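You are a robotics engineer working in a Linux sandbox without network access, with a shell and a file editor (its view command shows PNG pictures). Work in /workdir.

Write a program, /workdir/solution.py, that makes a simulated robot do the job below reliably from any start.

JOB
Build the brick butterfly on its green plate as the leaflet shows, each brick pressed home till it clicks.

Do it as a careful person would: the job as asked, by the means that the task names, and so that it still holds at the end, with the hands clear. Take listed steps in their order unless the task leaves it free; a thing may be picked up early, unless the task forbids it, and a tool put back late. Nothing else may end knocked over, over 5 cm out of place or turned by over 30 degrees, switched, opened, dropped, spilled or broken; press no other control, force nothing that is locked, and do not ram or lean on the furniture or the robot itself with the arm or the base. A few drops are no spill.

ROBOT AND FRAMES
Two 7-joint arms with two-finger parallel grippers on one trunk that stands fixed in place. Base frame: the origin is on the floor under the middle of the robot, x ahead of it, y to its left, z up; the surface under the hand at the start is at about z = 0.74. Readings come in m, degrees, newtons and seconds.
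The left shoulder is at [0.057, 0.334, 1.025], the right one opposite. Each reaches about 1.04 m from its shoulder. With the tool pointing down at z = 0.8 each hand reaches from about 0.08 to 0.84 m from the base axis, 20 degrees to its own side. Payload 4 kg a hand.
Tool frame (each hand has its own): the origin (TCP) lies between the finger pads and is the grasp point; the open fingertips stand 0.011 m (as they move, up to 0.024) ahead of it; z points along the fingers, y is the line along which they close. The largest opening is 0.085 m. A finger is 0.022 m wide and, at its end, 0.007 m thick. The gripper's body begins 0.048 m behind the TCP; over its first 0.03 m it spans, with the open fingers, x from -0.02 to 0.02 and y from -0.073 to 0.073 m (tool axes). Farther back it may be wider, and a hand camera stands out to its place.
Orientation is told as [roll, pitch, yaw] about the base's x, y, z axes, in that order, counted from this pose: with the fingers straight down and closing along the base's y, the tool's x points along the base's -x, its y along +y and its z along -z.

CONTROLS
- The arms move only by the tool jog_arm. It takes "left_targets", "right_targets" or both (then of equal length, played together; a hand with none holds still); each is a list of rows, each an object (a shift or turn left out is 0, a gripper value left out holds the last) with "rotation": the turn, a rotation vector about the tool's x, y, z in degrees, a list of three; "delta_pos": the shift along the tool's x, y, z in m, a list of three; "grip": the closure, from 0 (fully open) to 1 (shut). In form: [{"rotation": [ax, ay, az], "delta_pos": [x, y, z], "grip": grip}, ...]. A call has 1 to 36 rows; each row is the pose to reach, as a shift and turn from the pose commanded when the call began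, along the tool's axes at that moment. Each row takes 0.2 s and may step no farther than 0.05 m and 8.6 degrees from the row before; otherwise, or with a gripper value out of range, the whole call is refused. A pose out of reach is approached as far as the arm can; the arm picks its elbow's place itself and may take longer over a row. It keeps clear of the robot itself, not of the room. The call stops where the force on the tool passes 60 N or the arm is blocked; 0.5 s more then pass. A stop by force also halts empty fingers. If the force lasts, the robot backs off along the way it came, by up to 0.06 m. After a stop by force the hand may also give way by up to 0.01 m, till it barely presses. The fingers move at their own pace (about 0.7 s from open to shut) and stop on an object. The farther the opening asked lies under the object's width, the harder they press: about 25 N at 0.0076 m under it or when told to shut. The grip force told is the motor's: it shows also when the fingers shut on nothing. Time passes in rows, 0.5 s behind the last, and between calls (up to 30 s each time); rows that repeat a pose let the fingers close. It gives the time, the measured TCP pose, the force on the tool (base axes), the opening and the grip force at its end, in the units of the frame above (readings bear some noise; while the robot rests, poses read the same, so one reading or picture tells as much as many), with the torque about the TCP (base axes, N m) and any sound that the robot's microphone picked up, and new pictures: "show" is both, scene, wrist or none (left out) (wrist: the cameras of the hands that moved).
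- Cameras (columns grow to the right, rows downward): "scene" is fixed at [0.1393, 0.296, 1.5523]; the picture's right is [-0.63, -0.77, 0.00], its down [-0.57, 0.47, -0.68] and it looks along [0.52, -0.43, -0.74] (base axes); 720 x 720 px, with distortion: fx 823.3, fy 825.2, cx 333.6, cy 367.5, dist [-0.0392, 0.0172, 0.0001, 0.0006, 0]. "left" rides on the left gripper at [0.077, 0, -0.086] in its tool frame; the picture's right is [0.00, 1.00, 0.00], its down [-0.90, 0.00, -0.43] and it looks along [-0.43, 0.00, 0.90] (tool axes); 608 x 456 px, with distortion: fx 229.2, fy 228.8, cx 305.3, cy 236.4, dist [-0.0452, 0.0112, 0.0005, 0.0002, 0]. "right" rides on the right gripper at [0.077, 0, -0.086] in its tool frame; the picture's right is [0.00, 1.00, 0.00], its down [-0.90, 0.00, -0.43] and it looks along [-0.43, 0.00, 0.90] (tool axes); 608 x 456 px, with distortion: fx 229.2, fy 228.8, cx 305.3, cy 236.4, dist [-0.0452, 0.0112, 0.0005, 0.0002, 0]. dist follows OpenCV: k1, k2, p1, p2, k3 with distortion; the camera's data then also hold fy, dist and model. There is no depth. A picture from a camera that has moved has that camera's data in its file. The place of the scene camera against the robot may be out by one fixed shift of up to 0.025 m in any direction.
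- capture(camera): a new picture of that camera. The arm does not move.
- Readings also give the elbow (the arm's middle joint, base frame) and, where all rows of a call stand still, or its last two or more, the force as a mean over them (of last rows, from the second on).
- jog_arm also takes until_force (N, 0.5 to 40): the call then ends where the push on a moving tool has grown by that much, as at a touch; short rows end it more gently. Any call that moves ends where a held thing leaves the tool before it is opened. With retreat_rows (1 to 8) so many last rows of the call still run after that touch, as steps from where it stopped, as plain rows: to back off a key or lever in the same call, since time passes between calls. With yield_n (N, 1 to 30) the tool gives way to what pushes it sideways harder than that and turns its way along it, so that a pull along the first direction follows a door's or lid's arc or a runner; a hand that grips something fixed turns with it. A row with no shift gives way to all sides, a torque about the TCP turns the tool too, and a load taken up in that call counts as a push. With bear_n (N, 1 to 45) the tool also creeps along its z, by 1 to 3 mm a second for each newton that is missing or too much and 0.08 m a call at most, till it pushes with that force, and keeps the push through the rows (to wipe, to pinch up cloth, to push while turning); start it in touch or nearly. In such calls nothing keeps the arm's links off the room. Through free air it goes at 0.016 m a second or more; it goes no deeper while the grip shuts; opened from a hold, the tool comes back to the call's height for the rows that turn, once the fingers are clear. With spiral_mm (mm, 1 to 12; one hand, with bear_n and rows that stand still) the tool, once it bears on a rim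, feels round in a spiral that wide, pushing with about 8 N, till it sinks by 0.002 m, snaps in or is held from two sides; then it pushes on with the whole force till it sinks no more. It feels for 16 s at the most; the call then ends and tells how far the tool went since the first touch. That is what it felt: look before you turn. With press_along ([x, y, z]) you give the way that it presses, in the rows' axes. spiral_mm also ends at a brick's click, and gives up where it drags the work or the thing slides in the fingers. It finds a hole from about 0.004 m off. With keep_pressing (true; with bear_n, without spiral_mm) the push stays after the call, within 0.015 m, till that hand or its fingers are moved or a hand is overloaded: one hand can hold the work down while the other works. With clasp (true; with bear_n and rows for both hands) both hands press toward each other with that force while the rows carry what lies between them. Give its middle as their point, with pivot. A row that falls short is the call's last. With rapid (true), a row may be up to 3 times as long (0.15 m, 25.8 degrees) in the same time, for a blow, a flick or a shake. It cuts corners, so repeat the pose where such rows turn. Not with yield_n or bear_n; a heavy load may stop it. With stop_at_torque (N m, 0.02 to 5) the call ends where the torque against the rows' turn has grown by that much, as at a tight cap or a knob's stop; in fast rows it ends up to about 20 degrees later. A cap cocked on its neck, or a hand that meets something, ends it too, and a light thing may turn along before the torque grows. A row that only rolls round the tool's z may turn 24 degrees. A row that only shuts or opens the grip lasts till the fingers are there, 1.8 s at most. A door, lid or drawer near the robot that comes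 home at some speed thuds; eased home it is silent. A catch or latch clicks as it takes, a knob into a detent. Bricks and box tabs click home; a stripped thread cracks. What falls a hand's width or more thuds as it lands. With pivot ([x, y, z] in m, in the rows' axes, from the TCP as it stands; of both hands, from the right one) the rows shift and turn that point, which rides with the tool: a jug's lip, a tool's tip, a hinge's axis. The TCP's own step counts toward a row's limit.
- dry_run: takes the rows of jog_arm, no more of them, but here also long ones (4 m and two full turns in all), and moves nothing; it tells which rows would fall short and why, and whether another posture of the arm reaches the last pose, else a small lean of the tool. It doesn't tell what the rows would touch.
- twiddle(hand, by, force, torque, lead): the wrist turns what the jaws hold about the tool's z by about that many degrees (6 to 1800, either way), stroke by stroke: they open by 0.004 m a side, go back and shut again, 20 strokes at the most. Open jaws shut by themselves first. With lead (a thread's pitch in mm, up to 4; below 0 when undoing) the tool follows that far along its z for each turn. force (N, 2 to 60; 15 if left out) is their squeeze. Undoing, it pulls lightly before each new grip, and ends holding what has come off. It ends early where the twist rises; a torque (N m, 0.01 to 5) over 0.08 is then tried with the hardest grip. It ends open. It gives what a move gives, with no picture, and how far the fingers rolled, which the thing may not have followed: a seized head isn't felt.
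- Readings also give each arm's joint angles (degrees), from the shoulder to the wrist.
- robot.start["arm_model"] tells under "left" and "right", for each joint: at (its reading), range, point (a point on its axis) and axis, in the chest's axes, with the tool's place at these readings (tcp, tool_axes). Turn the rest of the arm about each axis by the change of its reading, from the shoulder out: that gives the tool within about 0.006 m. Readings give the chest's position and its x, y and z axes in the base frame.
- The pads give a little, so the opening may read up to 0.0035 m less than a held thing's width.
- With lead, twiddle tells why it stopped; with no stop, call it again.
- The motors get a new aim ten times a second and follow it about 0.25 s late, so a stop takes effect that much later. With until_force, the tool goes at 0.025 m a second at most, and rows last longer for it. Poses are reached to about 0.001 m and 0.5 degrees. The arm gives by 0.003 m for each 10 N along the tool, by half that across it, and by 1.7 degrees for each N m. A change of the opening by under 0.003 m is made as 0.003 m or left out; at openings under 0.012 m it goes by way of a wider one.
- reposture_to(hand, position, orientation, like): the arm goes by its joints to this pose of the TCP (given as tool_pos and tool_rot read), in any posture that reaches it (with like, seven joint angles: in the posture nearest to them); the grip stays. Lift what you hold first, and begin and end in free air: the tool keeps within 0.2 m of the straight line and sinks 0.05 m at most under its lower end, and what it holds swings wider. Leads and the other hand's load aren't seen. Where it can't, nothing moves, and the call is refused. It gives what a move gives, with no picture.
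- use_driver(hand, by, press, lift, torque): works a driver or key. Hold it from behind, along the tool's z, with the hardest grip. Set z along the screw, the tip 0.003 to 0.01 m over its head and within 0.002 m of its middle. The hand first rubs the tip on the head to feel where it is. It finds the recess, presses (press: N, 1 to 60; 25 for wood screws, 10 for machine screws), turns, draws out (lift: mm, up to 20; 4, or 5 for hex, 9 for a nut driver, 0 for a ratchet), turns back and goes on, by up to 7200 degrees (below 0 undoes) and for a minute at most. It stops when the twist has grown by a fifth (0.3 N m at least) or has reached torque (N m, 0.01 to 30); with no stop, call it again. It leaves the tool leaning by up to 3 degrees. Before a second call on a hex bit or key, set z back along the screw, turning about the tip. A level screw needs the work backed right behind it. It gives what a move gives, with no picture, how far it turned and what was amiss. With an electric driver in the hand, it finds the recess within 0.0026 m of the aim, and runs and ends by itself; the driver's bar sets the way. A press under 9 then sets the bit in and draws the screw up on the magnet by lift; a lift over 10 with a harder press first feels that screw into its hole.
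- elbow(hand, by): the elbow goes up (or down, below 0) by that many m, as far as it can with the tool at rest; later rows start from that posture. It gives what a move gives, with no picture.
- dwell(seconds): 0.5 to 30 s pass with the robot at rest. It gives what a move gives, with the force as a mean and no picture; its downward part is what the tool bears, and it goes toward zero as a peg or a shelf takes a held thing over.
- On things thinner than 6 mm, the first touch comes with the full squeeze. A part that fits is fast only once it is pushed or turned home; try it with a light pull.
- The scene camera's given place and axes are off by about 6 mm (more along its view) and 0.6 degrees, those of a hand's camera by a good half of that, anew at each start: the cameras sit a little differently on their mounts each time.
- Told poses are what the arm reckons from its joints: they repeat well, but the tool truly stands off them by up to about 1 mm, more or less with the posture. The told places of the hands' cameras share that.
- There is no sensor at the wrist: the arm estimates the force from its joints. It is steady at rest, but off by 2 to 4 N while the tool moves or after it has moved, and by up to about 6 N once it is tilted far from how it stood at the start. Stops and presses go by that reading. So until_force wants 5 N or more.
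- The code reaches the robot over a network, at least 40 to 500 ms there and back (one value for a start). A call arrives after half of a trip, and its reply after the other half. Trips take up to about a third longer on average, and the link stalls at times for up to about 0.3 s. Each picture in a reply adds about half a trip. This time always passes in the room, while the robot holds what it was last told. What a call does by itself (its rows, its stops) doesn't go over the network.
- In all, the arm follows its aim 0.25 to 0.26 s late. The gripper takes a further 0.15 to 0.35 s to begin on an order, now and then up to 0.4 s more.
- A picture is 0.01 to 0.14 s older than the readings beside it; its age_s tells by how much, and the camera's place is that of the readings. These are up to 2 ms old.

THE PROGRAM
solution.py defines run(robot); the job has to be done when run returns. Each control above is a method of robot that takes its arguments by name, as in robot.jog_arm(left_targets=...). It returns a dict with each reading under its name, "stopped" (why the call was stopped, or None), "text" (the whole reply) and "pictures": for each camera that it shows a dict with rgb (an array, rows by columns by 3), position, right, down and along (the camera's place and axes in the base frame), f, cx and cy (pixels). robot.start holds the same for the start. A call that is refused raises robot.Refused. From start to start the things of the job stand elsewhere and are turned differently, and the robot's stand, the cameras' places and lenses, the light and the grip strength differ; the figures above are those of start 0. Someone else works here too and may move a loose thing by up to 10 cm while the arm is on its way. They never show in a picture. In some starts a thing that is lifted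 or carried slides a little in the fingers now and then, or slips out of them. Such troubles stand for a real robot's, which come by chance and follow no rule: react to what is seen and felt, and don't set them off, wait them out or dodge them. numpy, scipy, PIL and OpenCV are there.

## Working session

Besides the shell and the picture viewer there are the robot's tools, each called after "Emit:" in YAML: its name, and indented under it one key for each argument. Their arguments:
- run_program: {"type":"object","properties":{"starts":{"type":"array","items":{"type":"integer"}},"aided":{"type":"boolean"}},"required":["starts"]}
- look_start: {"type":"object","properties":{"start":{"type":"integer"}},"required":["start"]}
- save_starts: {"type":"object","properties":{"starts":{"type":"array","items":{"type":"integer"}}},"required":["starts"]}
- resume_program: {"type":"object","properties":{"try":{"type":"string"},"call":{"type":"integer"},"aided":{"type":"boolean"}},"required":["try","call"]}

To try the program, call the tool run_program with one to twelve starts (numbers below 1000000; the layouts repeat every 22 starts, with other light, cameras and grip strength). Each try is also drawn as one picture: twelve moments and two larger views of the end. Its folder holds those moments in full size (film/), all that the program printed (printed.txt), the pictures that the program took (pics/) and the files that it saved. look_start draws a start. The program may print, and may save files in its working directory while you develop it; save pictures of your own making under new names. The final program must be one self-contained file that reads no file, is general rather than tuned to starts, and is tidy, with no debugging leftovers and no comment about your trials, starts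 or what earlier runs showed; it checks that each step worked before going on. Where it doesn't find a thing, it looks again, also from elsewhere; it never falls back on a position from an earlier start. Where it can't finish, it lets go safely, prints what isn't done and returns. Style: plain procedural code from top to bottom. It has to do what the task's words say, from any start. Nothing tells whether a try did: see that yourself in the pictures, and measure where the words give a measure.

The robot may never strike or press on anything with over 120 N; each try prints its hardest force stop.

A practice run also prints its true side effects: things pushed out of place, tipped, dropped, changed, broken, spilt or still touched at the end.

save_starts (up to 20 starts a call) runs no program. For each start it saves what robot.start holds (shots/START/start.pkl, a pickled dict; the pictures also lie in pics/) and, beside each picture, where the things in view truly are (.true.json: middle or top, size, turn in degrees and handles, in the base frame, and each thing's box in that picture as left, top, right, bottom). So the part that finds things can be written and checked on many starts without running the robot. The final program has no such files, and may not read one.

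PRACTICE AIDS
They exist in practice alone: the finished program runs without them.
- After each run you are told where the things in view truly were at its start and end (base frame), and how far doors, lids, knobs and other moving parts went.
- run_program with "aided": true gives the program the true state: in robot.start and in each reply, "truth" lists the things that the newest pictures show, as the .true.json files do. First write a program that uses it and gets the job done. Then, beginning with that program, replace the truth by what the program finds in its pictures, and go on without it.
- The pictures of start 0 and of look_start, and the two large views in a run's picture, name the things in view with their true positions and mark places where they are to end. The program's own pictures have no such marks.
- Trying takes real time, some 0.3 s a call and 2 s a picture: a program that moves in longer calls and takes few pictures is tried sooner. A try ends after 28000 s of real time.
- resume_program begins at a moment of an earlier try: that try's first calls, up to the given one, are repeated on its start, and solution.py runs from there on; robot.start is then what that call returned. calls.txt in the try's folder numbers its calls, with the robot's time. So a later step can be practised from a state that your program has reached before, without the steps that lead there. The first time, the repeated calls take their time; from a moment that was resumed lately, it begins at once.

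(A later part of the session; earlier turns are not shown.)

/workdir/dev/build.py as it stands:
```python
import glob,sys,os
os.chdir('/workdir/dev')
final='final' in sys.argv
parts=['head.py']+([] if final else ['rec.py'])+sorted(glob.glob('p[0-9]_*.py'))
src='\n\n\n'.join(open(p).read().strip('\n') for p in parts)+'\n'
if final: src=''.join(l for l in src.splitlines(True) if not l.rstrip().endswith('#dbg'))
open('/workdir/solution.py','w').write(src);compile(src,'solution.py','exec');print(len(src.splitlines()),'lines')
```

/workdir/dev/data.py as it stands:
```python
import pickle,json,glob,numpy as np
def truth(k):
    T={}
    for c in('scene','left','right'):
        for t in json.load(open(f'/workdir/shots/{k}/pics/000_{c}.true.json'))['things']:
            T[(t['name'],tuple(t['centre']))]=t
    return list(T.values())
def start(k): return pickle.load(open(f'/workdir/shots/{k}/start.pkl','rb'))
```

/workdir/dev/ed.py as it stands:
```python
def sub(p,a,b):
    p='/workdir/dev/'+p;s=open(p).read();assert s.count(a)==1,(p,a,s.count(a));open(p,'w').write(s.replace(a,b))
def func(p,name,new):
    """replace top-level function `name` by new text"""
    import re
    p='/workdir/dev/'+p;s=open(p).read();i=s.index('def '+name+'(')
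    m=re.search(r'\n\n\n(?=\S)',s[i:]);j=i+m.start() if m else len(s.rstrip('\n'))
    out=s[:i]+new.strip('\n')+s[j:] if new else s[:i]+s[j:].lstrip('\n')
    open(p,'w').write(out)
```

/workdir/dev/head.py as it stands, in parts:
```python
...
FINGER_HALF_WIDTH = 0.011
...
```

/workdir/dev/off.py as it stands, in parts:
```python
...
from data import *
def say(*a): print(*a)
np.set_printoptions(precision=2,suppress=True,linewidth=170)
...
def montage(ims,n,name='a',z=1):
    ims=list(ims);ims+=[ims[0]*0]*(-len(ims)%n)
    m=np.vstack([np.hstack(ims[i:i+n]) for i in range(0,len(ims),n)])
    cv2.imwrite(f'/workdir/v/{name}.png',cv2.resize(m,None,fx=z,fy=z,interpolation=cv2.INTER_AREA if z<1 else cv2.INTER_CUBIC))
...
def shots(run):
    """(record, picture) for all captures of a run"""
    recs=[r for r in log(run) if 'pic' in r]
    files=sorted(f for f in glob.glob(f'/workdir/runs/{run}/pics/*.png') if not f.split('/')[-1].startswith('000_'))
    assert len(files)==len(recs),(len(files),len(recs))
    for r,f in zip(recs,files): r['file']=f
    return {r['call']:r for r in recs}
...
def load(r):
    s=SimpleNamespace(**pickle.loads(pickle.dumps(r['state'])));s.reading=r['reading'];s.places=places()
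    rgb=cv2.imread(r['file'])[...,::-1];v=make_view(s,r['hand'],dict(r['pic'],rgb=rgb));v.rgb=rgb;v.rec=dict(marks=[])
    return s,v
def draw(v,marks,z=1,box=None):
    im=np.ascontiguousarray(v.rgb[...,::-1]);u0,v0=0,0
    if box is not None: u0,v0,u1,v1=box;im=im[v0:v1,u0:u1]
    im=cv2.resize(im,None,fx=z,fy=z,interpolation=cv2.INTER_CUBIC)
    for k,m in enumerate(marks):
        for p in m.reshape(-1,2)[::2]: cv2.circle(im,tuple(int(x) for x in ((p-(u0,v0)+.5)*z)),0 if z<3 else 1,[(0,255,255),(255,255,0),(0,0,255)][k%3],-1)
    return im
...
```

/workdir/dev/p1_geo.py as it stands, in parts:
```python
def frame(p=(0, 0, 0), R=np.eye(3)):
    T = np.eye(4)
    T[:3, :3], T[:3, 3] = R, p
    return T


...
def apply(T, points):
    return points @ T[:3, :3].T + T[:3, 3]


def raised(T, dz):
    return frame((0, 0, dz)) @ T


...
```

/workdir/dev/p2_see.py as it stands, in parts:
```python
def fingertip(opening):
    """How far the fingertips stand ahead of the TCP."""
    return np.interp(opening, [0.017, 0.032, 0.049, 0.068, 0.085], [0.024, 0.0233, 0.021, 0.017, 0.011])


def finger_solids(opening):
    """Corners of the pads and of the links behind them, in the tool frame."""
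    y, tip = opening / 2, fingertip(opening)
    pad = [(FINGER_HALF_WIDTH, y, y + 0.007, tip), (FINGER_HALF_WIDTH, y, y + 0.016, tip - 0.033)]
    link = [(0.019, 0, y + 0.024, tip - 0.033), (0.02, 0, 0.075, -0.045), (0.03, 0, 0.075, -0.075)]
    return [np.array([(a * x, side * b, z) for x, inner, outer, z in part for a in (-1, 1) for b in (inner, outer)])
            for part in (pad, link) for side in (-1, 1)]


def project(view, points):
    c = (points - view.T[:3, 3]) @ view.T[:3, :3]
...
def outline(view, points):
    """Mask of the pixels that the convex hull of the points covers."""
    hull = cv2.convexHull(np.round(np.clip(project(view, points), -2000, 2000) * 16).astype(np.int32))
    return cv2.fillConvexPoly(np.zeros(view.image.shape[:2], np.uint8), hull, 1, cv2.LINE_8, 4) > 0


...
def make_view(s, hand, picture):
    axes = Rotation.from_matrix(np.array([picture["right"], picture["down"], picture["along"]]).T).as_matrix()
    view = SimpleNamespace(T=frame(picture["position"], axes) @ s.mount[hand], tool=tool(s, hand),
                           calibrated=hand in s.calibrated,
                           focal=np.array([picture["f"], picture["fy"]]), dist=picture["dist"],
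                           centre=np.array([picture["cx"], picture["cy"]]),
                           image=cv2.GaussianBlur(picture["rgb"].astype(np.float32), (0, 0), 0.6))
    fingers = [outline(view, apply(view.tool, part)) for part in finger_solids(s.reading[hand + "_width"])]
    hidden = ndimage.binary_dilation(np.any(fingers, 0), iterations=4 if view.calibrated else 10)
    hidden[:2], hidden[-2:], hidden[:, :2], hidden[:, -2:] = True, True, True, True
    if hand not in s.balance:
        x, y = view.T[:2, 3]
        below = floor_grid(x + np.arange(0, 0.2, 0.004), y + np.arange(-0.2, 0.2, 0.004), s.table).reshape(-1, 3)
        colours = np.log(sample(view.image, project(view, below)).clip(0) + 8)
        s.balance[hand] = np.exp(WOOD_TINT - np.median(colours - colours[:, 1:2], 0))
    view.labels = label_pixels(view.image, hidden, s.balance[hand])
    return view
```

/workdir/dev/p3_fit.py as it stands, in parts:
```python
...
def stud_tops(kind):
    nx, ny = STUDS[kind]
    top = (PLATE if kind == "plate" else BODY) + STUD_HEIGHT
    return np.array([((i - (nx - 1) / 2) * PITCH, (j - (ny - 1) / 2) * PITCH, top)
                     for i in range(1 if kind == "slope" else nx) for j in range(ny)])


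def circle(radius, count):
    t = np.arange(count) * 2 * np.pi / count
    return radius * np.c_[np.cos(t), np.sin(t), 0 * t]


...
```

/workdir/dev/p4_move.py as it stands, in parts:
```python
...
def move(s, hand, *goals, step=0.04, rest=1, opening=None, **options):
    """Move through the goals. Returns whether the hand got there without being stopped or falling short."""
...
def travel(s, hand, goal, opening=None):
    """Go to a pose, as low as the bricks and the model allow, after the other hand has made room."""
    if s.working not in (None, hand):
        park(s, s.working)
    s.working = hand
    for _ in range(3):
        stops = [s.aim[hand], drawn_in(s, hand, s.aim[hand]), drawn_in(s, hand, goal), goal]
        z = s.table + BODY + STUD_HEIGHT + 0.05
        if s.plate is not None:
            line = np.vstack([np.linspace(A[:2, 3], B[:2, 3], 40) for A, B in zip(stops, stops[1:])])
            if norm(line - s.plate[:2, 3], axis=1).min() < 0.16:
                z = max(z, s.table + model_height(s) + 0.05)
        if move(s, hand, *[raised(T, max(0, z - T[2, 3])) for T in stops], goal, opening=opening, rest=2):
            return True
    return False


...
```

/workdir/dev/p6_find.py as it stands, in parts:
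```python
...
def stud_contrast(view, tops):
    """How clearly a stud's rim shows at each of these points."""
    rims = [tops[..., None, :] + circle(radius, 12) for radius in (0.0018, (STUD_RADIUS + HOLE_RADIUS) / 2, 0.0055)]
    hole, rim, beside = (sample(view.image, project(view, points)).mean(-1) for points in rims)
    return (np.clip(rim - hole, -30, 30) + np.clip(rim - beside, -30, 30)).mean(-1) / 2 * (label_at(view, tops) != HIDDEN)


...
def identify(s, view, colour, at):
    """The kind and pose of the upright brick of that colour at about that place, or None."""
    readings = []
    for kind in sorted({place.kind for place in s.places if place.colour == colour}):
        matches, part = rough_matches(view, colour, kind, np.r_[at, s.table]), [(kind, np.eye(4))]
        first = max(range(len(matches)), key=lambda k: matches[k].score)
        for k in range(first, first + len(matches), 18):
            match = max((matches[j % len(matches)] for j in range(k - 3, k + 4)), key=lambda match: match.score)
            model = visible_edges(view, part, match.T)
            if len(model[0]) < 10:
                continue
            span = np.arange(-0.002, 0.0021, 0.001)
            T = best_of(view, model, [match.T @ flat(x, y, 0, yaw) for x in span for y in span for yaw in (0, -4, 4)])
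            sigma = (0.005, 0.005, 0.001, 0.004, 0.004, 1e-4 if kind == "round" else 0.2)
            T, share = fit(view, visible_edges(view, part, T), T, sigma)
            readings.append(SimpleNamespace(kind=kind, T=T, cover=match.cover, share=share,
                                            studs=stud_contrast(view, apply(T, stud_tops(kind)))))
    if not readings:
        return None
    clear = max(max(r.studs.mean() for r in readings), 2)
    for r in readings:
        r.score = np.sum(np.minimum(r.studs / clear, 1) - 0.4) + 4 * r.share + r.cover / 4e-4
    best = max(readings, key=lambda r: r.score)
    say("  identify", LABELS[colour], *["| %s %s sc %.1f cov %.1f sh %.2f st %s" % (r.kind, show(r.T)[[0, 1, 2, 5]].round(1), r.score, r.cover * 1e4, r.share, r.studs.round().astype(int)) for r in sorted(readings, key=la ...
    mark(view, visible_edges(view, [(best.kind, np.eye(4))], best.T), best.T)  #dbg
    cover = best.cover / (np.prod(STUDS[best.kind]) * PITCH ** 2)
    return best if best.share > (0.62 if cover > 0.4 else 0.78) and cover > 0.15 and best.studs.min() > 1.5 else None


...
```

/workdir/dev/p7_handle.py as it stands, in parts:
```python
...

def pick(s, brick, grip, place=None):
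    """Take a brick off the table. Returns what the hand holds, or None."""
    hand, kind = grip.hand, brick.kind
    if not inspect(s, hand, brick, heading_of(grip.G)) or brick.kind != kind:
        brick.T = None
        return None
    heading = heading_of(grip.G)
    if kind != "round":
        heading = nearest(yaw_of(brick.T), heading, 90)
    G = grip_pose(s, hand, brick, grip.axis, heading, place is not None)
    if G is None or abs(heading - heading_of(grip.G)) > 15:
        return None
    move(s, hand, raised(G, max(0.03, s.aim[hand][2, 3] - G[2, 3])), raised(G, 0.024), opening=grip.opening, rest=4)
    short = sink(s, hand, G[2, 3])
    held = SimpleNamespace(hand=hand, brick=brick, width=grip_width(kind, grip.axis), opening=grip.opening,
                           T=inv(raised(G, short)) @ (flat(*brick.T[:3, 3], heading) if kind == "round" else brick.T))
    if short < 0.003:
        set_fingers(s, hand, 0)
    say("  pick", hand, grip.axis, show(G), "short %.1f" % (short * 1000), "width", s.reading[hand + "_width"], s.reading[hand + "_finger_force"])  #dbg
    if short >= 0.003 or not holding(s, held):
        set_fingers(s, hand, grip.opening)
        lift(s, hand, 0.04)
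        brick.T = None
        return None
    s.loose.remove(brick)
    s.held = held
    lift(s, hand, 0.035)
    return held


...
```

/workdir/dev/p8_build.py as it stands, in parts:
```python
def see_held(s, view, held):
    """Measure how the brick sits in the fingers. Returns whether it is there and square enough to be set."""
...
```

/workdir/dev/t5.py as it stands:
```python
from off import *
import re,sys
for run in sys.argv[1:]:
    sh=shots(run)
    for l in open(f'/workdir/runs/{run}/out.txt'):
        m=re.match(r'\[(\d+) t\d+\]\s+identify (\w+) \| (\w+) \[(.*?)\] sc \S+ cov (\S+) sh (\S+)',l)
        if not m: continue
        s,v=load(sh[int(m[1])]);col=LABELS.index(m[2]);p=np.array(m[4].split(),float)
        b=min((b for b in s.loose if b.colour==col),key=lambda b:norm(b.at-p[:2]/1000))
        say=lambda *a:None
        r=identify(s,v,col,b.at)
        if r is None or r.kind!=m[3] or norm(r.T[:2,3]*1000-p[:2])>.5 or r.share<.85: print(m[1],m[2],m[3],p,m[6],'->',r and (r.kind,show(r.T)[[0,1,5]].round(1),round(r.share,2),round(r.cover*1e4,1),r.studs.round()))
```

```bash
cd /workdir/dev && python - <<'E'
from ed import *
sub('p6_find.py','''        r.score = np.sum(np.minimum(r.studs / clear, 1) - 0.4) + 4 * r.share + r.cover / 4e-4
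''','''        r.score = np.sum(np.minimum(r.studs / clear, 1) - 0.4) + 4 * r.share + r.cover / 4e-4
        if r.kind == "slope":
            r.score -= stud_contrast(view, apply(r.T, stud_tops("2x2")[2:])).min().clip(0) / clear
''')
sub('p6_find.py','and cover > 0.15 and','and cover > 0.05 and')
sub('off.py','def say(*a): print(*a)','LOUD=[True]\ndef say(*a):\n    if LOUD[0]: print(*a)')
sub('t5.py','        say=lambda *a:None\n','        LOUD[0]=False\n')
E
python build.py
cat > sumry.py <<'E'
import sys,glob,re
for d in sorted(glob.glob(f'/workdir/runs/{sys.argv[1]}_*'),key=lambda d:int(d.split('start')[1])):
    L=open(d+'/out.txt').read().split('\n');T='\n'.join(L)
    print('##',d.split('/')[-1],open(d+'/printed.txt').read().strip()[-150:].replace('\n',' | '),'| surveys',T.count('] survey'),'ferries',T.count('] ferry'),'miss',T.count(' miss'),'calls',L[-2].split(']')[0])
    cur=''
    for l in L:
        if '=====' in l: cur=l.split('===== ')[1]
        elif re.search(r' miss|ON TOP|result [a-z]|    !|bring plate|NOTE',l) and '-q' not in sys.argv: print('  ',cur,'|',re.sub(' +',' ',l)[:170])
E
```

```text
1246 lines
```

Emit:
run_program:
  starts: [0,3,14]

```text
start 0: the program ran to its end; ended at 909 s after 385 calls; force stops 0; side effects: none; picture: runs/016_start0/film.png
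truly, at the start (base frame, m): green base plate middle [0.784, -0.202, 0.745], turned -165.0 degrees; black two-by-three brick middle [0.591, -0.06, 0.752], turned 28.0 degrees; black two-by-three brick middle [0.686, -0.644, 0.752], turned 127.0 degrees; purple two-by-three brick middle [0.667, 0.04, 0.752], turned -27.0 degrees; purple two-by-three brick middle [0.802, 0.19, 0.752], turned -77.0 degrees; orange two-by-two brick middle [0.636, -0.415, 0.752], turned 95.0 degrees; orange two-by-two brick middle [0.702, -0.405, 0.752], turned -82.0 degrees; purple two-by-three brick middle [0.654, -0.494, 0.752], turned -5.0 degrees; purple two-by-three brick middle [0.53, 0.137, 0.752], turned 74.0 degrees; orange two-by-two sloped brick middle [0.551, -0.475, 0.752], turned 41.0 degrees; orange two-by-two sloped brick middle [0.781, -0.044, 0.752], turned -37.0 degrees; pink two-by-two brick middle [0.749, -0.346, 0.752], turned 111.0 degrees; pink two-by-two brick middle [0.744, 0.108, 0.752], turned 88.0 degrees; black two-by-two sloped brick middle [0.567, -0.558, 0.752], turned -23.0 degrees; yellow two-by-two brick middle [0.569, -0.34, 0.752], turned 174.0 degrees; black two-by-two brick middle [0.543, -0.256, 0.752], turned -104.0 degrees
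truly, at the end (base frame, m): green base plate middle [0.681, -0.223, 0.745], turned -164.0 degrees; black two-by-three brick middle [0.705, -0.216, 0.758], turned 16.0 degrees; black two-by-three brick middle [0.658, -0.229, 0.758], turned -164.0 degrees; purple two-by-three brick middle [0.713, -0.156, 0.758], turned -74.0 degrees; purple two-by-three brick middle [0.743, -0.264, 0.758], turned -74.0 degrees; orange two-by-two brick middle [0.642, -0.201, 0.758], turned 16.0 degrees; orange two-by-two brick middle [0.659, -0.262, 0.758], turned -164.0 degrees; purple two-by-three brick middle [0.686, -0.18, 0.758], turned -74.0 degrees; purple two-by-three brick middle [0.708, -0.257, 0.758], turned -74.0 degrees; orange two-by-two sloped brick middle [0.624, -0.072, 0.752], turned 25.0 degrees; orange two-by-two sloped brick middle [0.781, -0.044, 0.752], turned -37.0 degrees; pink two-by-two brick middle [0.749, -0.346, 0.752], turned 111.0 degrees; pink two-by-two brick middle [0.744, 0.108, 0.752], turned 88.0 degrees; black two-by-two sloped brick middle [0.567, -0.558, 0.752], turned -23.0 degrees; yellow two-by-two brick middle [0.569, -0.34, 0.752], turned 174.0 degrees; black two-by-two brick middle [0.543, -0.256, 0.752], turned -104.0 degrees
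Not done: 12 bricks are still missing, because the brick didn't go home.

start 3: the program crashed; ended at 694 s after 354 calls; force stops 0; side effects: flutter is still touched; picture: runs/016_start3/film.png
truly, at the start (base frame, m): green base plate middle [0.703, -0.27, 0.745], turned -86.0 degrees; black two-by-three brick middle [0.751, 0.077, 0.752], turned -114.0 degrees; black two-by-three brick middle [0.565, -0.22, 0.752], turned 148.0 degrees; purple two-by-three brick middle [0.682, 0.006, 0.752], turned 156.0 degrees; purple two-by-three brick middle [0.658, 0.073, 0.752], turned -103.0 degrees; orange two-by-two brick middle [0.743, -0.613, 0.752], turned 53.0 degrees; orange two-by-two brick middle [0.649, -0.61, 0.752], turned 105.0 degrees; purple two-by-three brick middle [0.568, -0.496, 0.752], turned -155.0 degrees; purple two-by-three brick middle [0.542, -0.03, 0.752], turned -126.0 degrees; orange two-by-two sloped brick middle [0.61, -0.432, 0.752], turned 89.0 degrees; orange two-by-two sloped brick middle [0.712, 0.221, 0.752], turned -134.0 degrees; pink two-by-two brick middle [0.586, -0.594, 0.752], turned -50.0 degrees; pink two-by-two brick middle [0.661, -0.05, 0.752], turned 92.0 degrees; black two-by-two sloped brick middle [0.558, -0.338, 0.752], turned -17.0 degrees; yellow two-by-two brick middle [0.678, -0.545, 0.752], turned 51.0 degrees; black two-by-two brick middle [0.632, 0.175, 0.752], turned -162.0 degrees
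truly, at the end (base frame, m): green base plate middle [0.696, -0.271, 0.745], turned -86.0 degrees; black two-by-three brick middle [0.672, -0.273, 0.758], turned -176.0 degrees; black two-by-three brick middle [0.72, -0.27, 0.758], turned -176.0 degrees; purple two-by-three brick middle [0.74, -0.212, 0.758], turned 94.0 degrees; purple two-by-three brick middle [0.748, -0.324, 0.758], turned 94.0 degrees; orange two-by-two brick middle [0.666, -0.305, 0.758], turned 4.0 degrees; orange two-by-two brick middle [0.662, -0.242, 0.758], turned -176.0 degrees; purple two-by-three brick middle [0.709, -0.23, 0.758], turned -86.0 degrees; purple two-by-three brick middle [0.715, -0.31, 0.758], turned 94.0 degrees; orange two-by-two sloped brick middle [0.662, -0.242, 0.777], turned 94.0 degrees; orange two-by-two sloped brick middle [0.666, -0.306, 0.777], turned -86.0 degrees; pink two-by-two brick middle [0.725, -0.221, 0.777], turned 4.0 degrees; pink two-by-two brick middle [0.731, -0.317, 0.777], turned 94.0 degrees; black two-by-two sloped brick middle [0.558, -0.338, 0.752], turned -16.0 degrees; yellow two-by-two brick middle [0.678, -0.545, 0.752], turned 51.0 degrees; black two-by-two brick middle [0.632, 0.175, 0.752], turned -162.0 degrees
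Traceback (most recent call last):
  File "solution.py", line 1240, in run
    add_brick(s, place)
    ~~~~~~~~~^^^^^^^^^^
  File "solution.py", line 1181, in add_brick
    held = fetch(s, place)
  File "solution.py", line 963, in fetch
    if pick(s, brick, grip, place) is not None:
       ~~~~^^^^^^^^^^^^^^^^^^^^^^^
  File "solution.py", line 882, in pick
    s.loose.remove(brick)
    ~~~~~~~~~~~~~~^^^^^^^
ValueError: The truth value of an array with more than one element is ambiguous. Use a.any() or a.all()

start 14: the program ran to its end; ended at 909 s after 428 calls; force stops 0; side effects: none; picture: runs/016_start14/film.png
truly, at the start (base frame, m): green base plate middle [0.651, -0.212, 0.745], turned 33.0 degrees; black two-by-three brick middle [0.642, 0.257, 0.752], turned -164.0 degrees; black two-by-three brick middle [0.605, -0.444, 0.752], turned 63.0 degrees; purple two-by-three brick middle [0.639, 0.131, 0.752], turned 153.0 degrees; purple two-by-three brick middle [0.568, 0.159, 0.752], turned 107.0 degrees; orange two-by-two brick middle [0.801, -0.514, 0.752], turned -63.0 degrees; orange two-by-two brick middle [0.675, -0.369, 0.752], turned -33.0 degrees; purple two-by-three brick middle [0.652, -0.668, 0.752], turned -95.0 degrees; purple two-by-three brick middle [0.585, -0.053, 0.752], turned -76.0 degrees; orange two-by-two sloped brick middle [0.873, -0.453, 0.752], turned 160.0 degrees; orange two-by-two sloped brick middle [0.838, 0.175, 0.752], turned 66.0 degrees; pink two-by-two brick middle [0.747, -0.36, 0.752], turned 71.0 degrees; pink two-by-two brick middle [0.516, 0.069, 0.752], turned -176.0 degrees; black two-by-two sloped brick middle [0.667, -0.598, 0.752], turned 7.0 degrees; yellow two-by-two brick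 middle [0.801, -0.057, 0.752], turned 149.0 degrees; black two-by-two brick middle [0.721, 0.196, 0.752], turned 5.0 degrees
truly, at the end (base frame, m): green base plate middle [0.661, -0.203, 0.745], turned 33.0 degrees; black two-by-three brick middle [0.641, -0.216, 0.758], turned -147.0 degrees; black two-by-three brick middle [0.681, -0.19, 0.758], turned 33.0 degrees; purple two-by-three brick middle [0.732, -0.224, 0.758], turned 123.0 degrees; purple two-by-three brick middle [0.671, -0.13, 0.758], turned 123.0 degrees; orange two-by-two brick middle [0.652, -0.247, 0.758], turned -147.0 degrees; orange two-by-two brick middle [0.617, -0.194, 0.758], turned -57.0 degrees; purple two-by-three brick middle [0.696, -0.228, 0.758], turned 123.0 degrees; purple two-by-three brick middle [0.653, -0.161, 0.758], turned 123.0 degrees; orange two-by-two sloped brick middle [0.617, -0.194, 0.777], turned 123.0 degrees; orange two-by-two sloped brick middle [0.585, -0.343, 0.752], turned -1.0 degrees; pink two-by-two brick middle [0.747, -0.36, 0.752], turned 71.0 degrees; pink two-by-two brick middle [0.516, 0.069, 0.752], turned -176.0 degrees; black two-by-two sloped brick middle [0.667, -0.598, 0.752], turned 7.0 degrees; yellow two-by-two brick middle [0.801, -0.057, 0.752], turned 149.0 degrees; black two-by-two brick middle [0.721, 0.196, 0.752], turned 5.0 degrees
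Not done: 11 bricks are still missing, because the brick didn't go home.
```

```bash
cd /workdir/dev && python sumry.py 016 | head -70
```

```text
## 016_start0 Not done: 12 bricks are still missing, because the brick didn't go home. | surveys 2 ferries 4 miss 0 calls [382 t899
   0 black 2x3 | [37 t94] bring plate [-0.1 -0.02] 1
   0 black 2x3 | [49 t123] bring plate [-0.1 -0.02] 0
   8 orange slope | [314 t739] result askew
   8 orange slope | [327 t769] result askew
   8 orange slope | [340 t799] result askew
   8 orange slope | [353 t829] result askew
   8 orange slope | [366 t859] result askew
   8 orange slope | [379 t889] result askew
## 016_start3 .loose.remove(brick) |     ~~~~~~~~~~~~~~^^^^^^^ | ValueError: The truth value of an array with more than one element is ambiguous. Use a.any() or a.all() | surveys 1 ferries 5 miss 0 calls [354 t694
## 016_start14 Not done: 11 bricks are still missing, because the brick didn't go home. | surveys 2 ferries 6 miss 1 calls [425 t902
   0 black 2x3 | [37 t85] bring plate [-0.07 0.02] 0
   0 black 2x3 | [62 t143] PRESS 2x3 [0. 0.] off [0.26 0.68] [0.54 0.01] h1 3.2 False h2 -2.3 miss
   0 black 2x3 | [67 t154] ON TOP -0.3 True
   5 orange 2x2 | [191 t422] ! right stopped in row 8 (right hand): the held thing left the tool; the commanded pose is now the measured one off 54.9
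   5 orange 2x2 | [193 t425] result lost
   9 orange slope | [357 t764] result askew
   9 orange slope | [370 t790] result askew
   9 orange slope | [383 t815] result askew
   9 orange slope | [396 t841] result askew
   9 orange slope | [409 t867] result askew
   9 orange slope | [422 t894] result askew
```

```bash
cd /workdir && awk '/===== 8/{f=1} f' runs/016_start0/out.txt | cut -c1-150 | sed -n 2,9p; awk '/===== 9/{f=1} f' runs/016_start14/out.txt | grep held | cut -c1-150 | head -3; sed -n 1,12p runs/016_start14/out.txt | cut -c1-120;  awk '/===== 5/{f=1} f' runs/016_start14/out.txt | cut -c1-230 | sed -n 2,14p; cd dev; python - <<'E'
from off import *
ims=[]
for run,c in (('016_start0',314),('016_start0',327),('016_start14',357)):
    r=shots(run)[c];s,v=load(r);ims.append(draw(v,r['marks'],4,(245,180,365,310)))
montage(ims,3)
E
```

```text
[308 t725]   identify orange | slope [ 550.5 -474.5  740.8   41.1] sc 7.2 cov 9.4 sh 0.94 st [24 25] | 2x2 [ 550.3 -474.6  740.4   41.5] sc 5.3 cov 9.
[311 t732]   pick right y [ 550.53 -474.55  772.02  180.      0.     41.13] short -0.0 width 0.0316 25.2
[314 t739] result askew
[317 t748]   put down [625.   -72.38 772.   180.     0.    24.97] short 0.2
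[321 t755]   identify orange | slope [625.4 -72.7 741.1  25.2] sc 6.6 cov 7.2 sh 0.92 st [20 20] | 2x2 [625.2 -72.7 740.5  25.3] sc 4.7 cov 7.2 sh 0.6
[324 t762]   pick right y [625.39 -72.68 772.02 180.     0.    25.2 ] short -0.2 width 0.0316 24.3
[327 t769] result askew
[330 t778]   put down [625.   -72.38 771.8  180.     0.    24.97] short 0.2
[26 t54]   plate [ 656.98 -210.91  734.85    0.19    0.09   33.19] share 0.98 wrong 0
[26 t54] survey 20 front 0.5040000000000001 pink 518,65 orange 682,-367 pink 754,-357 purple 572,156 purple 589,-51 oran
[28 t63] touch 0.0005999999999999339
[31 t70]   plate [ 734.55 -219.72  732.58    0.35   -0.27   33.26] share 0.89 wrong 0
[33 t75]   plate [ 737.88 -222.09  733.07    0.07    0.06   33.19] share 1.00 wrong 0
[35 t79]   plate [ 737.69 -221.81  733.04   -0.02   -0.12   33.2 ] share 0.99 wrong 0
[37 t85]   plate [ 736.62 -225.1   733.21   -0.06   -0.08   33.13] share 0.91 wrong 0
[37 t85] calibration right [-0.21  5.26 -5.84] [-0.12  0.15 -0.24] worst 0.8668899155860869
[37 t85] ===== 0 black 2x3
[37 t85] bring plate [-0.07  0.02] 0
[39 t91]   plate [ 735.3  -222.28  740.69    0.08    0.15   33.45] share 0.98 wrong 0
[45 t108]   plate [ 667.41 -201.7   740.77    0.05    0.14   33.18] share 0.98 wrong 0
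[174 t387]   identify orange | 2x2 [ 802.3 -511.9  741.2   26.9] sc 9.1 cov 11.5 sh 1.00 st [29 28 27 27] | slope [ 802.5 -511.9  741.5   26.6] sc 6.6 cov 10.9 sh 0.91 st [29 28]
[174 t387] ferry orange 2x2 [ 0.8  -0.51] ('right', 'y', 0.0475, np.float64(0.33588807277946925))
[176 t391]   identify orange | 2x2 [ 802.1 -512.2  741.2   26.7] sc 9.0 cov 11.5 sh 0.96 st [28 28 27 28] | slope [ 802.1 -511.9  741.    28.7] sc 6.3 cov 11.2 sh 0.78 st [29 27]
[179 t398]   pick right y [ 798.09 -514.26  768.48  180.    -15.     26.71] short -0.3 width 0.0316 22.6
[182 t406]   put down [ 718.64 -493.65  768.2   180.    -15.    -13.49] short 0.4
[186 t412]   identify orange | 2x2 [ 722.9 -494.5  740.8   76.9] sc 8.9 cov 13.2 sh 0.91 st [24 29 22 21] | slope [ 722.9 -494.5  740.8  -13.2] sc 6.7 cov 13.0 sh 0.83 st [29 21]
[189 t418]   pick right y [ 722.86 -494.5   772.12  180.      0.    -13.12] short -0.5 width 0.0316 22.6
[191 t422]     ! right stopped in row 8 (right hand): the held thing left the tool; the commanded pose is now the measured one off 54.9
[193 t425] result lost
[219 t477]   plate [ 661.62 -202.01  740.76    0.14    0.18   32.54] share 0.95 wrong 0
[219 t477] survey 15 front 0.5020000000000001 pink 516,65 pink 747,-358 purple 572,155 orange 683,-363 purple 642,128 red 638,-18 orange 833,167 orange 871,-451 black 604,-576 red 915,111 yellow 799,-55 black 718,193 black 664,-59
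[221 t482]   identify orange | 2x2 [ 684.6 -363.3  741.    53. ] sc 9.5 cov 13.3 sh 0.97 st [25 24 23 25] | slope [ 684.6 -363.3  740.8   53. ] sc 7.2 cov 12.9 sh 0.94 st [25 24]
[223 t486]   identify orange | 2x2 [ 685.1 -363.4  740.9   53. ] sc 9.4 cov 13.1 sh 0.96 st [25 28 27 25] | slope [ 685.1 -363.4  740.8  -36.8] sc 6.8 cov 13.0 sh 0.85 st [28 25]
```

View /workdir/v/a.png

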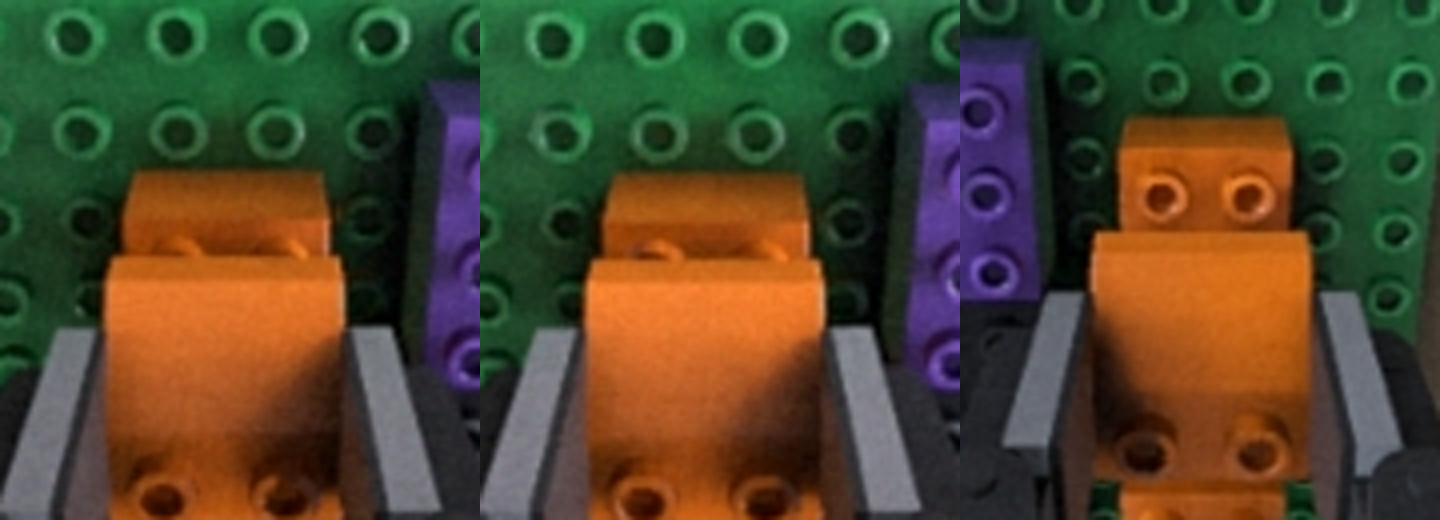

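```bash
cd /workdir/dev && python - <<'E'
from off import *
ims=[]
want=[.0092,.0316,.0476,.085];got={}
for run in ('015_start3','016_start0'):
  for c,r in shots(run).items():
    w=r['reading'][r['hand']+'_width']
    for k in want:
        if abs(w-k)<.002 and c>100: got[k]=r
for k in want:
    s,v=load(got[k]);im=np.ascontiguousarray((255*(v.rgb[...,::-1]/255)**.6).astype(np.uint8))
    for part in finger_solids(k):
        cv2.drawContours(im,cv2.findContours(np.uint8(outline(v,apply(v.tool,part))),0,1)[0],-1,(0,255,255),1)
    for z in (.02,0,-.01,-.02,-.03,-.04,-.05):
        p=project(v,apply(v.tool,np.array([.011,0,z])));cv2.circle(im,tuple(int(x) for x in p),1,(0,0,255),-1)
    ims.append(cv2.resize(im[190:440,150:460],None,fx=2,fy=2,interpolation=cv2.INTER_CUBIC))
montage(ims,2)
E
```

```text
(no output)
```

View /workdir/v/a.png

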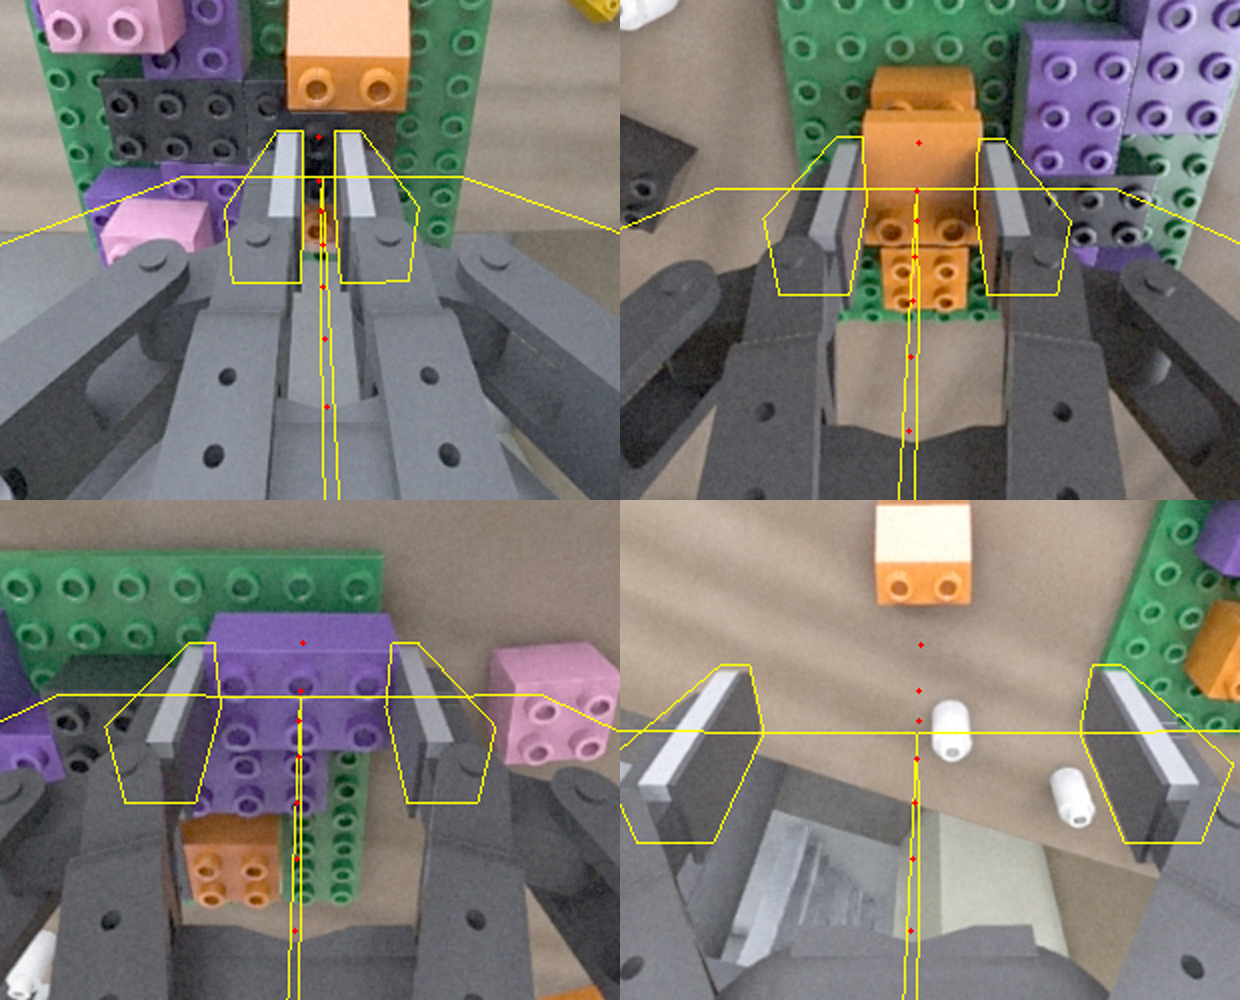

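```bash
cd /workdir/dev && python - <<'E'
from ed import *
func('p2_see.py','finger_solids','''
def finger_solids(opening):
    """Corners of the pads, of the links behind them and of the palm, in the tool frame."""
    y, tip = opening / 2, fingertip(opening)
    pad = [(FINGER_HALF_WIDTH, y, y + 0.007, tip), (FINGER_HALF_WIDTH, y, y + 0.018, tip - 0.04)]
    link = [(0.0135, y, y + 0.028, tip - 0.039), (0.02, y / 2 + 0.002, 0.075, -0.045)]
    palm = [(0.02, 0, 0.075, -0.045), (0.04, 0, 0.075, -0.075)]
    return [np.array([(a * x, side * b, z) for x, inner, outer, z in part for a in (-1, 1) for b in (inner, outer)])
            for part in (pad, link, palm) for side in (-1, 1)]
''')
sub('p2_see.py','iterations=4 if view.calibrated else 10','iterations=3 if view.calibrated else 12')
sub('p7_handle.py','''    s.loose.remove(brick)
    s.held = held''','''    strike_off(s, brick)
    s.held = held''')
sub('p7_handle.py','''            s.loose.remove(brick)
''','''            strike_off(s, brick)
''')
sub('p7_handle.py','''def pick(s, brick''','''def strike_off(s, brick):
    s.loose = [other for other in s.loose if other is not brick]


def pick(s, brick''')
sub('p4_move.py','''        if move(s, hand, *[raised(T, max(0, z - T[2, 3])) for T in stops], goal, opening=opening, rest=2):
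            return True
''','''        route = [raised(T, max(0, z - T[2, 3])) for T in stops]
        if move(s, hand, *route, goal, step=0.04 if s.held is None else 0.022, opening=opening, rest=2):
            return True
''')
E
python build.py;  python - <<'E'
from off import *
ims=[]
for run,cs in (('016_start0',(314,327)),('016_start14',(357,)),('015_start3',(393,396))):
  for c in cs:
    r=shots(run)[c];s,v=load(r);print(see_held(s,v,s.held));ims.append(draw(v,v.rec['marks'],3,(245,200,365,340)))
montage(ims,5,z=.8)
E
```

```text
1252 lines
  held free [ 0.51 -0.17  0.55] [0.01 0.48 0.11] 0.89 firm [ 0.23  0.13 31.39] [ 0.01 -0.02 -0.06] 0.89
True
  held free [ 0.04 -0.18 -0.07] [-0.    0.29  0.08] 0.89 firm [ 0.14  0.18 31.32] [-0.   -0.02 -0.05] 0.89
True
  held free [-0.68  0.01  0.71] [ 0.03 -0.69  0.16] 0.86 firm [-1.16 -0.04 31.66] [ 0.01  0.07 -0.07] 0.86
True
  held free [-0.05  0.39  0.73] [-0.44 -0.03 -0.12] 0.76 firm [ 0.16  8.05 43.26] [-0.03 -0.01  0.01] 0.66
True
  held free [-0.5  -0.5   0.17] [-0.09  0.07  0.07] 0.72 firm [-0.55  7.52 43.28] [ 0.04 -0.01 -0.07] 0.72
True
```

View /workdir/v/a.png

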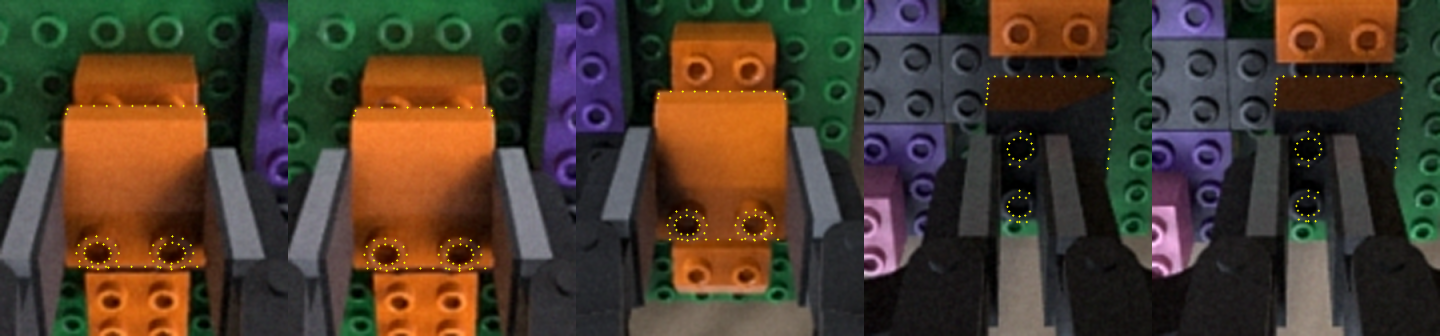

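Emit:
run_program:
  starts: [0,3,14]

```text
start 0: the program ran to its end; ended at 1351 s after 571 calls; force stops 0; side effects: none; picture: runs/017_start0/film.png
truly, at the start (base frame, m): green base plate middle [0.784, -0.202, 0.745], turned -165.0 degrees; black two-by-three brick middle [0.591, -0.06, 0.752], turned 28.0 degrees; black two-by-three brick middle [0.686, -0.644, 0.752], turned 127.0 degrees; purple two-by-three brick middle [0.667, 0.04, 0.752], turned -27.0 degrees; purple two-by-three brick middle [0.802, 0.19, 0.752], turned -77.0 degrees; orange two-by-two brick middle [0.636, -0.415, 0.752], turned 95.0 degrees; orange two-by-two brick middle [0.702, -0.405, 0.752], turned -82.0 degrees; purple two-by-three brick middle [0.654, -0.494, 0.752], turned -5.0 degrees; purple two-by-three brick middle [0.53, 0.137, 0.752], turned 74.0 degrees; orange two-by-two sloped brick middle [0.551, -0.475, 0.752], turned 41.0 degrees; orange two-by-two sloped brick middle [0.781, -0.044, 0.752], turned -37.0 degrees; pink two-by-two brick middle [0.749, -0.346, 0.752], turned 111.0 degrees; pink two-by-two brick middle [0.744, 0.108, 0.752], turned 88.0 degrees; black two-by-two sloped brick middle [0.567, -0.558, 0.752], turned -23.0 degrees; yellow two-by-two brick middle [0.569, -0.34, 0.752], turned 174.0 degrees; black two-by-two brick middle [0.543, -0.256, 0.752], turned -104.0 degrees
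truly, at the end (base frame, m): green base plate middle [0.669, -0.219, 0.745], turned -164.0 degrees; black two-by-three brick middle [0.693, -0.213, 0.758], turned 16.0 degrees; black two-by-three brick middle [0.646, -0.226, 0.758], turned 16.0 degrees; purple two-by-three brick middle [0.7, -0.152, 0.758], turned -74.0 degrees; purple two-by-three brick middle [0.731, -0.26, 0.758], turned -74.0 degrees; orange two-by-two brick middle [0.63, -0.198, 0.758], turned 16.0 degrees; orange two-by-two brick middle [0.648, -0.259, 0.758], turned -164.0 degrees; purple two-by-three brick middle [0.674, -0.176, 0.758], turned -74.0 degrees; purple two-by-three brick middle [0.696, -0.253, 0.758], turned -74.0 degrees; orange two-by-two sloped brick middle [0.63, -0.198, 0.777], turned 107.0 degrees; orange two-by-two sloped brick middle [0.648, -0.259, 0.777], turned -73.0 degrees; pink two-by-two brick middle [0.687, -0.164, 0.777], turned 106.0 degrees; pink two-by-two brick middle [0.714, -0.256, 0.777], turned 106.0 degrees; black two-by-two sloped brick middle [0.639, -0.228, 0.778], turned -164.0 degrees; yellow two-by-two brick middle [0.67, -0.219, 0.777], turned -164.0 degrees; black two-by-two brick middle [0.7, -0.21, 0.777], turned -74.0 degrees
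The butterfly is built.

start 3: the program ran to its end; ended at 1313 s after 657 calls; force stops 0; side effects: none; picture: runs/017_start3/film.png
truly, at the start (base frame, m): green base plate middle [0.703, -0.27, 0.745], turned -86.0 degrees; black two-by-three brick middle [0.751, 0.077, 0.752], turned -114.0 degrees; black two-by-three brick middle [0.565, -0.22, 0.752], turned 148.0 degrees; purple two-by-three brick middle [0.682, 0.006, 0.752], turned 156.0 degrees; purple two-by-three brick middle [0.658, 0.073, 0.752], turned -103.0 degrees; orange two-by-two brick middle [0.743, -0.613, 0.752], turned 53.0 degrees; orange two-by-two brick middle [0.649, -0.61, 0.752], turned 105.0 degrees; purple two-by-three brick middle [0.568, -0.496, 0.752], turned -155.0 degrees; purple two-by-three brick middle [0.542, -0.03, 0.752], turned -126.0 degrees; orange two-by-two sloped brick middle [0.61, -0.432, 0.752], turned 89.0 degrees; orange two-by-two sloped brick middle [0.712, 0.221, 0.752], turned -134.0 degrees; pink two-by-two brick middle [0.586, -0.594, 0.752], turned -50.0 degrees; pink two-by-two brick middle [0.661, -0.05, 0.752], turned 92.0 degrees; black two-by-two sloped brick middle [0.558, -0.338, 0.752], turned -17.0 degrees; yellow two-by-two brick middle [0.678, -0.545, 0.752], turned 51.0 degrees; black two-by-two brick middle [0.632, 0.175, 0.752], turned -162.0 degrees
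truly, at the end (base frame, m): green base plate middle [0.686, -0.274, 0.745], turned -86.0 degrees; black two-by-three brick middle [0.662, -0.275, 0.758], turned -176.0 degrees; purple two-by-three brick middle [0.73, -0.214, 0.758], turned 94.0 degrees; orange two-by-two brick middle [0.656, -0.308, 0.758], turned 4.0 degrees; orange two-by-two brick middle [0.652, -0.244, 0.758], turned -176.0 degrees; purple two-by-three brick middle [0.699, -0.233, 0.758], turned -86.0 degrees; purple two-by-three brick middle [0.705, -0.312, 0.758], turned 94.0 degrees; orange two-by-two sloped brick middle [0.652, -0.244, 0.777], turned 94.0 degrees; orange two-by-two sloped brick middle [0.657, -0.308, 0.777], turned -86.0 degrees; pink two-by-two brick middle [0.715, -0.223, 0.777], turned 4.0 degrees; pink two-by-two brick middle [0.722, -0.319, 0.777], turned 94.0 degrees; black two-by-two sloped brick middle [0.654, -0.276, 0.777], turned -176.0 degrees; yellow two-by-two brick middle [0.686, -0.274, 0.777], turned 94.0 degrees; black two-by-two brick middle [0.718, -0.271, 0.777], turned -176.0 degrees; white round brick middle [0.73, -0.327, 0.797], turned 175.0 degrees; white round brick middle [0.722, -0.215, 0.797], turned -1.0 degrees
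The butterfly is built.

start 14: the program ran to its end; ended at 1331 s after 625 calls; force stops 0; side effects: none; picture: runs/017_start14/film.png
truly, at the start (base frame, m): green base plate middle [0.651, -0.212, 0.745], turned 33.0 degrees; black two-by-three brick middle [0.642, 0.257, 0.752], turned -164.0 degrees; black two-by-three brick middle [0.605, -0.444, 0.752], turned 63.0 degrees; purple two-by-three brick middle [0.639, 0.131, 0.752], turned 153.0 degrees; purple two-by-three brick middle [0.568, 0.159, 0.752], turned 107.0 degrees; orange two-by-two brick middle [0.801, -0.514, 0.752], turned -63.0 degrees; orange two-by-two brick middle [0.675, -0.369, 0.752], turned -33.0 degrees; purple two-by-three brick middle [0.652, -0.668, 0.752], turned -95.0 degrees; purple two-by-three brick middle [0.585, -0.053, 0.752], turned -76.0 degrees; orange two-by-two sloped brick middle [0.873, -0.453, 0.752], turned 160.0 degrees; orange two-by-two sloped brick middle [0.838, 0.175, 0.752], turned 66.0 degrees; pink two-by-two brick middle [0.747, -0.36, 0.752], turned 71.0 degrees; pink two-by-two brick middle [0.516, 0.069, 0.752], turned -176.0 degrees; black two-by-two sloped brick middle [0.667, -0.598, 0.752], turned 7.0 degrees; yellow two-by-two brick middle [0.801, -0.057, 0.752], turned 149.0 degrees; black two-by-two brick middle [0.721, 0.196, 0.752], turned 5.0 degrees
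truly, at the end (base frame, m): green base plate middle [0.64, -0.216, 0.745], turned 33.0 degrees; black two-by-three brick middle [0.62, -0.229, 0.758], turned -147.0 degrees; black two-by-three brick middle [0.66, -0.203, 0.758], turned 32.0 degrees; purple two-by-three brick middle [0.71, -0.237, 0.758], turned 123.0 degrees; purple two-by-three brick middle [0.65, -0.143, 0.758], turned 123.0 degrees; orange two-by-two brick middle [0.63, -0.26, 0.758], turned -148.0 degrees; orange two-by-two brick middle [0.596, -0.206, 0.758], turned -58.0 degrees; purple two-by-three brick middle [0.675, -0.241, 0.758], turned 123.0 degrees; purple two-by-three brick middle [0.632, -0.174, 0.758], turned 123.0 degrees; orange two-by-two sloped brick middle [0.596, -0.206, 0.777], turned 123.0 degrees; orange two-by-two sloped brick middle [0.63, -0.26, 0.777], turned -57.0 degrees; pink two-by-two brick middle [0.693, -0.239, 0.777], turned 123.0 degrees; pink two-by-two brick middle [0.641, -0.158, 0.777], turned -148.0 degrees; black two-by-two sloped brick middle [0.667, -0.199, 0.797], turned -147.0 degrees; yellow two-by-two brick middle [0.64, -0.216, 0.777], turned 122.0 degrees; black two-by-two brick middle [0.667, -0.199, 0.777], turned -58.0 degrees
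The butterfly is built.
```

```bash
cd /workdir/dev && python sumry.py 017 | head -70
```

```text
## 017_start0 The butterfly is built. | surveys 1 ferries 7 miss 2 calls [570 t1345
   0 black 2x3 | [37 t94] bring plate [-0.1 -0.02] 1
   0 black 2x3 | [49 t123] bring plate [-0.1 -0.02] 0
   3 purple 2x3 | [143 t349] PRESS 2x3 [0. 0.] off [ 0.16 -0.42] [-0. -1.] h1 4.2 False h2 -0.4 miss
   3 purple 2x3 | [148 t362] ON TOP -0.2 True
   12 black slope | [380 t912] PRESS slope [0. 0.] off [ 0.72 -0.35] [-0.02 0.06] h1 2.5 False h2 0.1 miss
   12 black slope | [385 t924] ON TOP 0.8 False
   12 black slope | [387 t930] ON TOP 0.5 False
   12 black slope | [400 t956] ON TOP 0.3 False
   12 black slope | [402 t962] ON TOP 0.3 False
   14 black 2x2 | [448 t1059] ! right heard: pop off 1.5
   15 white round | [465 t1094] ! right heard: pop off 0.8
   17 black slope | [501 t1175] ! right heard: click, click off 20.8
   17 black slope | [502 t1177] ! right heard: pop off 1.4
## 017_start3 The butterfly is built. | surveys 2 ferries 11 miss 1 calls [656 t1308
   12 black slope | [387 t775] result askew
   12 black slope | [407 t816] PRESS slope [0. 0.] off [-0.21 0.22] [ 0.31 -0.21] h1 2.7 False h2 -0.1 miss
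   12 black slope | [412 t826] ON TOP 0.3 False
   12 black slope | [414 t831] ON TOP 0.1 False
   19 red round | [616 t1228] result askew
   19 red round | [632 t1260] result askew
## 017_start14 The butterfly is built. | surveys 2 ferries 10 miss 2 calls [624 t1325
   14 black 2x2 | [466 t1000] result askew
   14 black 2x2 | [486 t1040] PRESS 2x2 [0. 0.] off [0.59 0.04] [ 0.63 -0.02] h1 3.6 False h2 -1.4 miss
   14 black 2x2 | [491 t1052] ON TOP 0.1 True
   18 red round | [580 t1227] PRESS round [0. 0.] off [ 0.19 -0.75] [-0.62 -0.71] h1 4.0 False h2 2.9 miss
```

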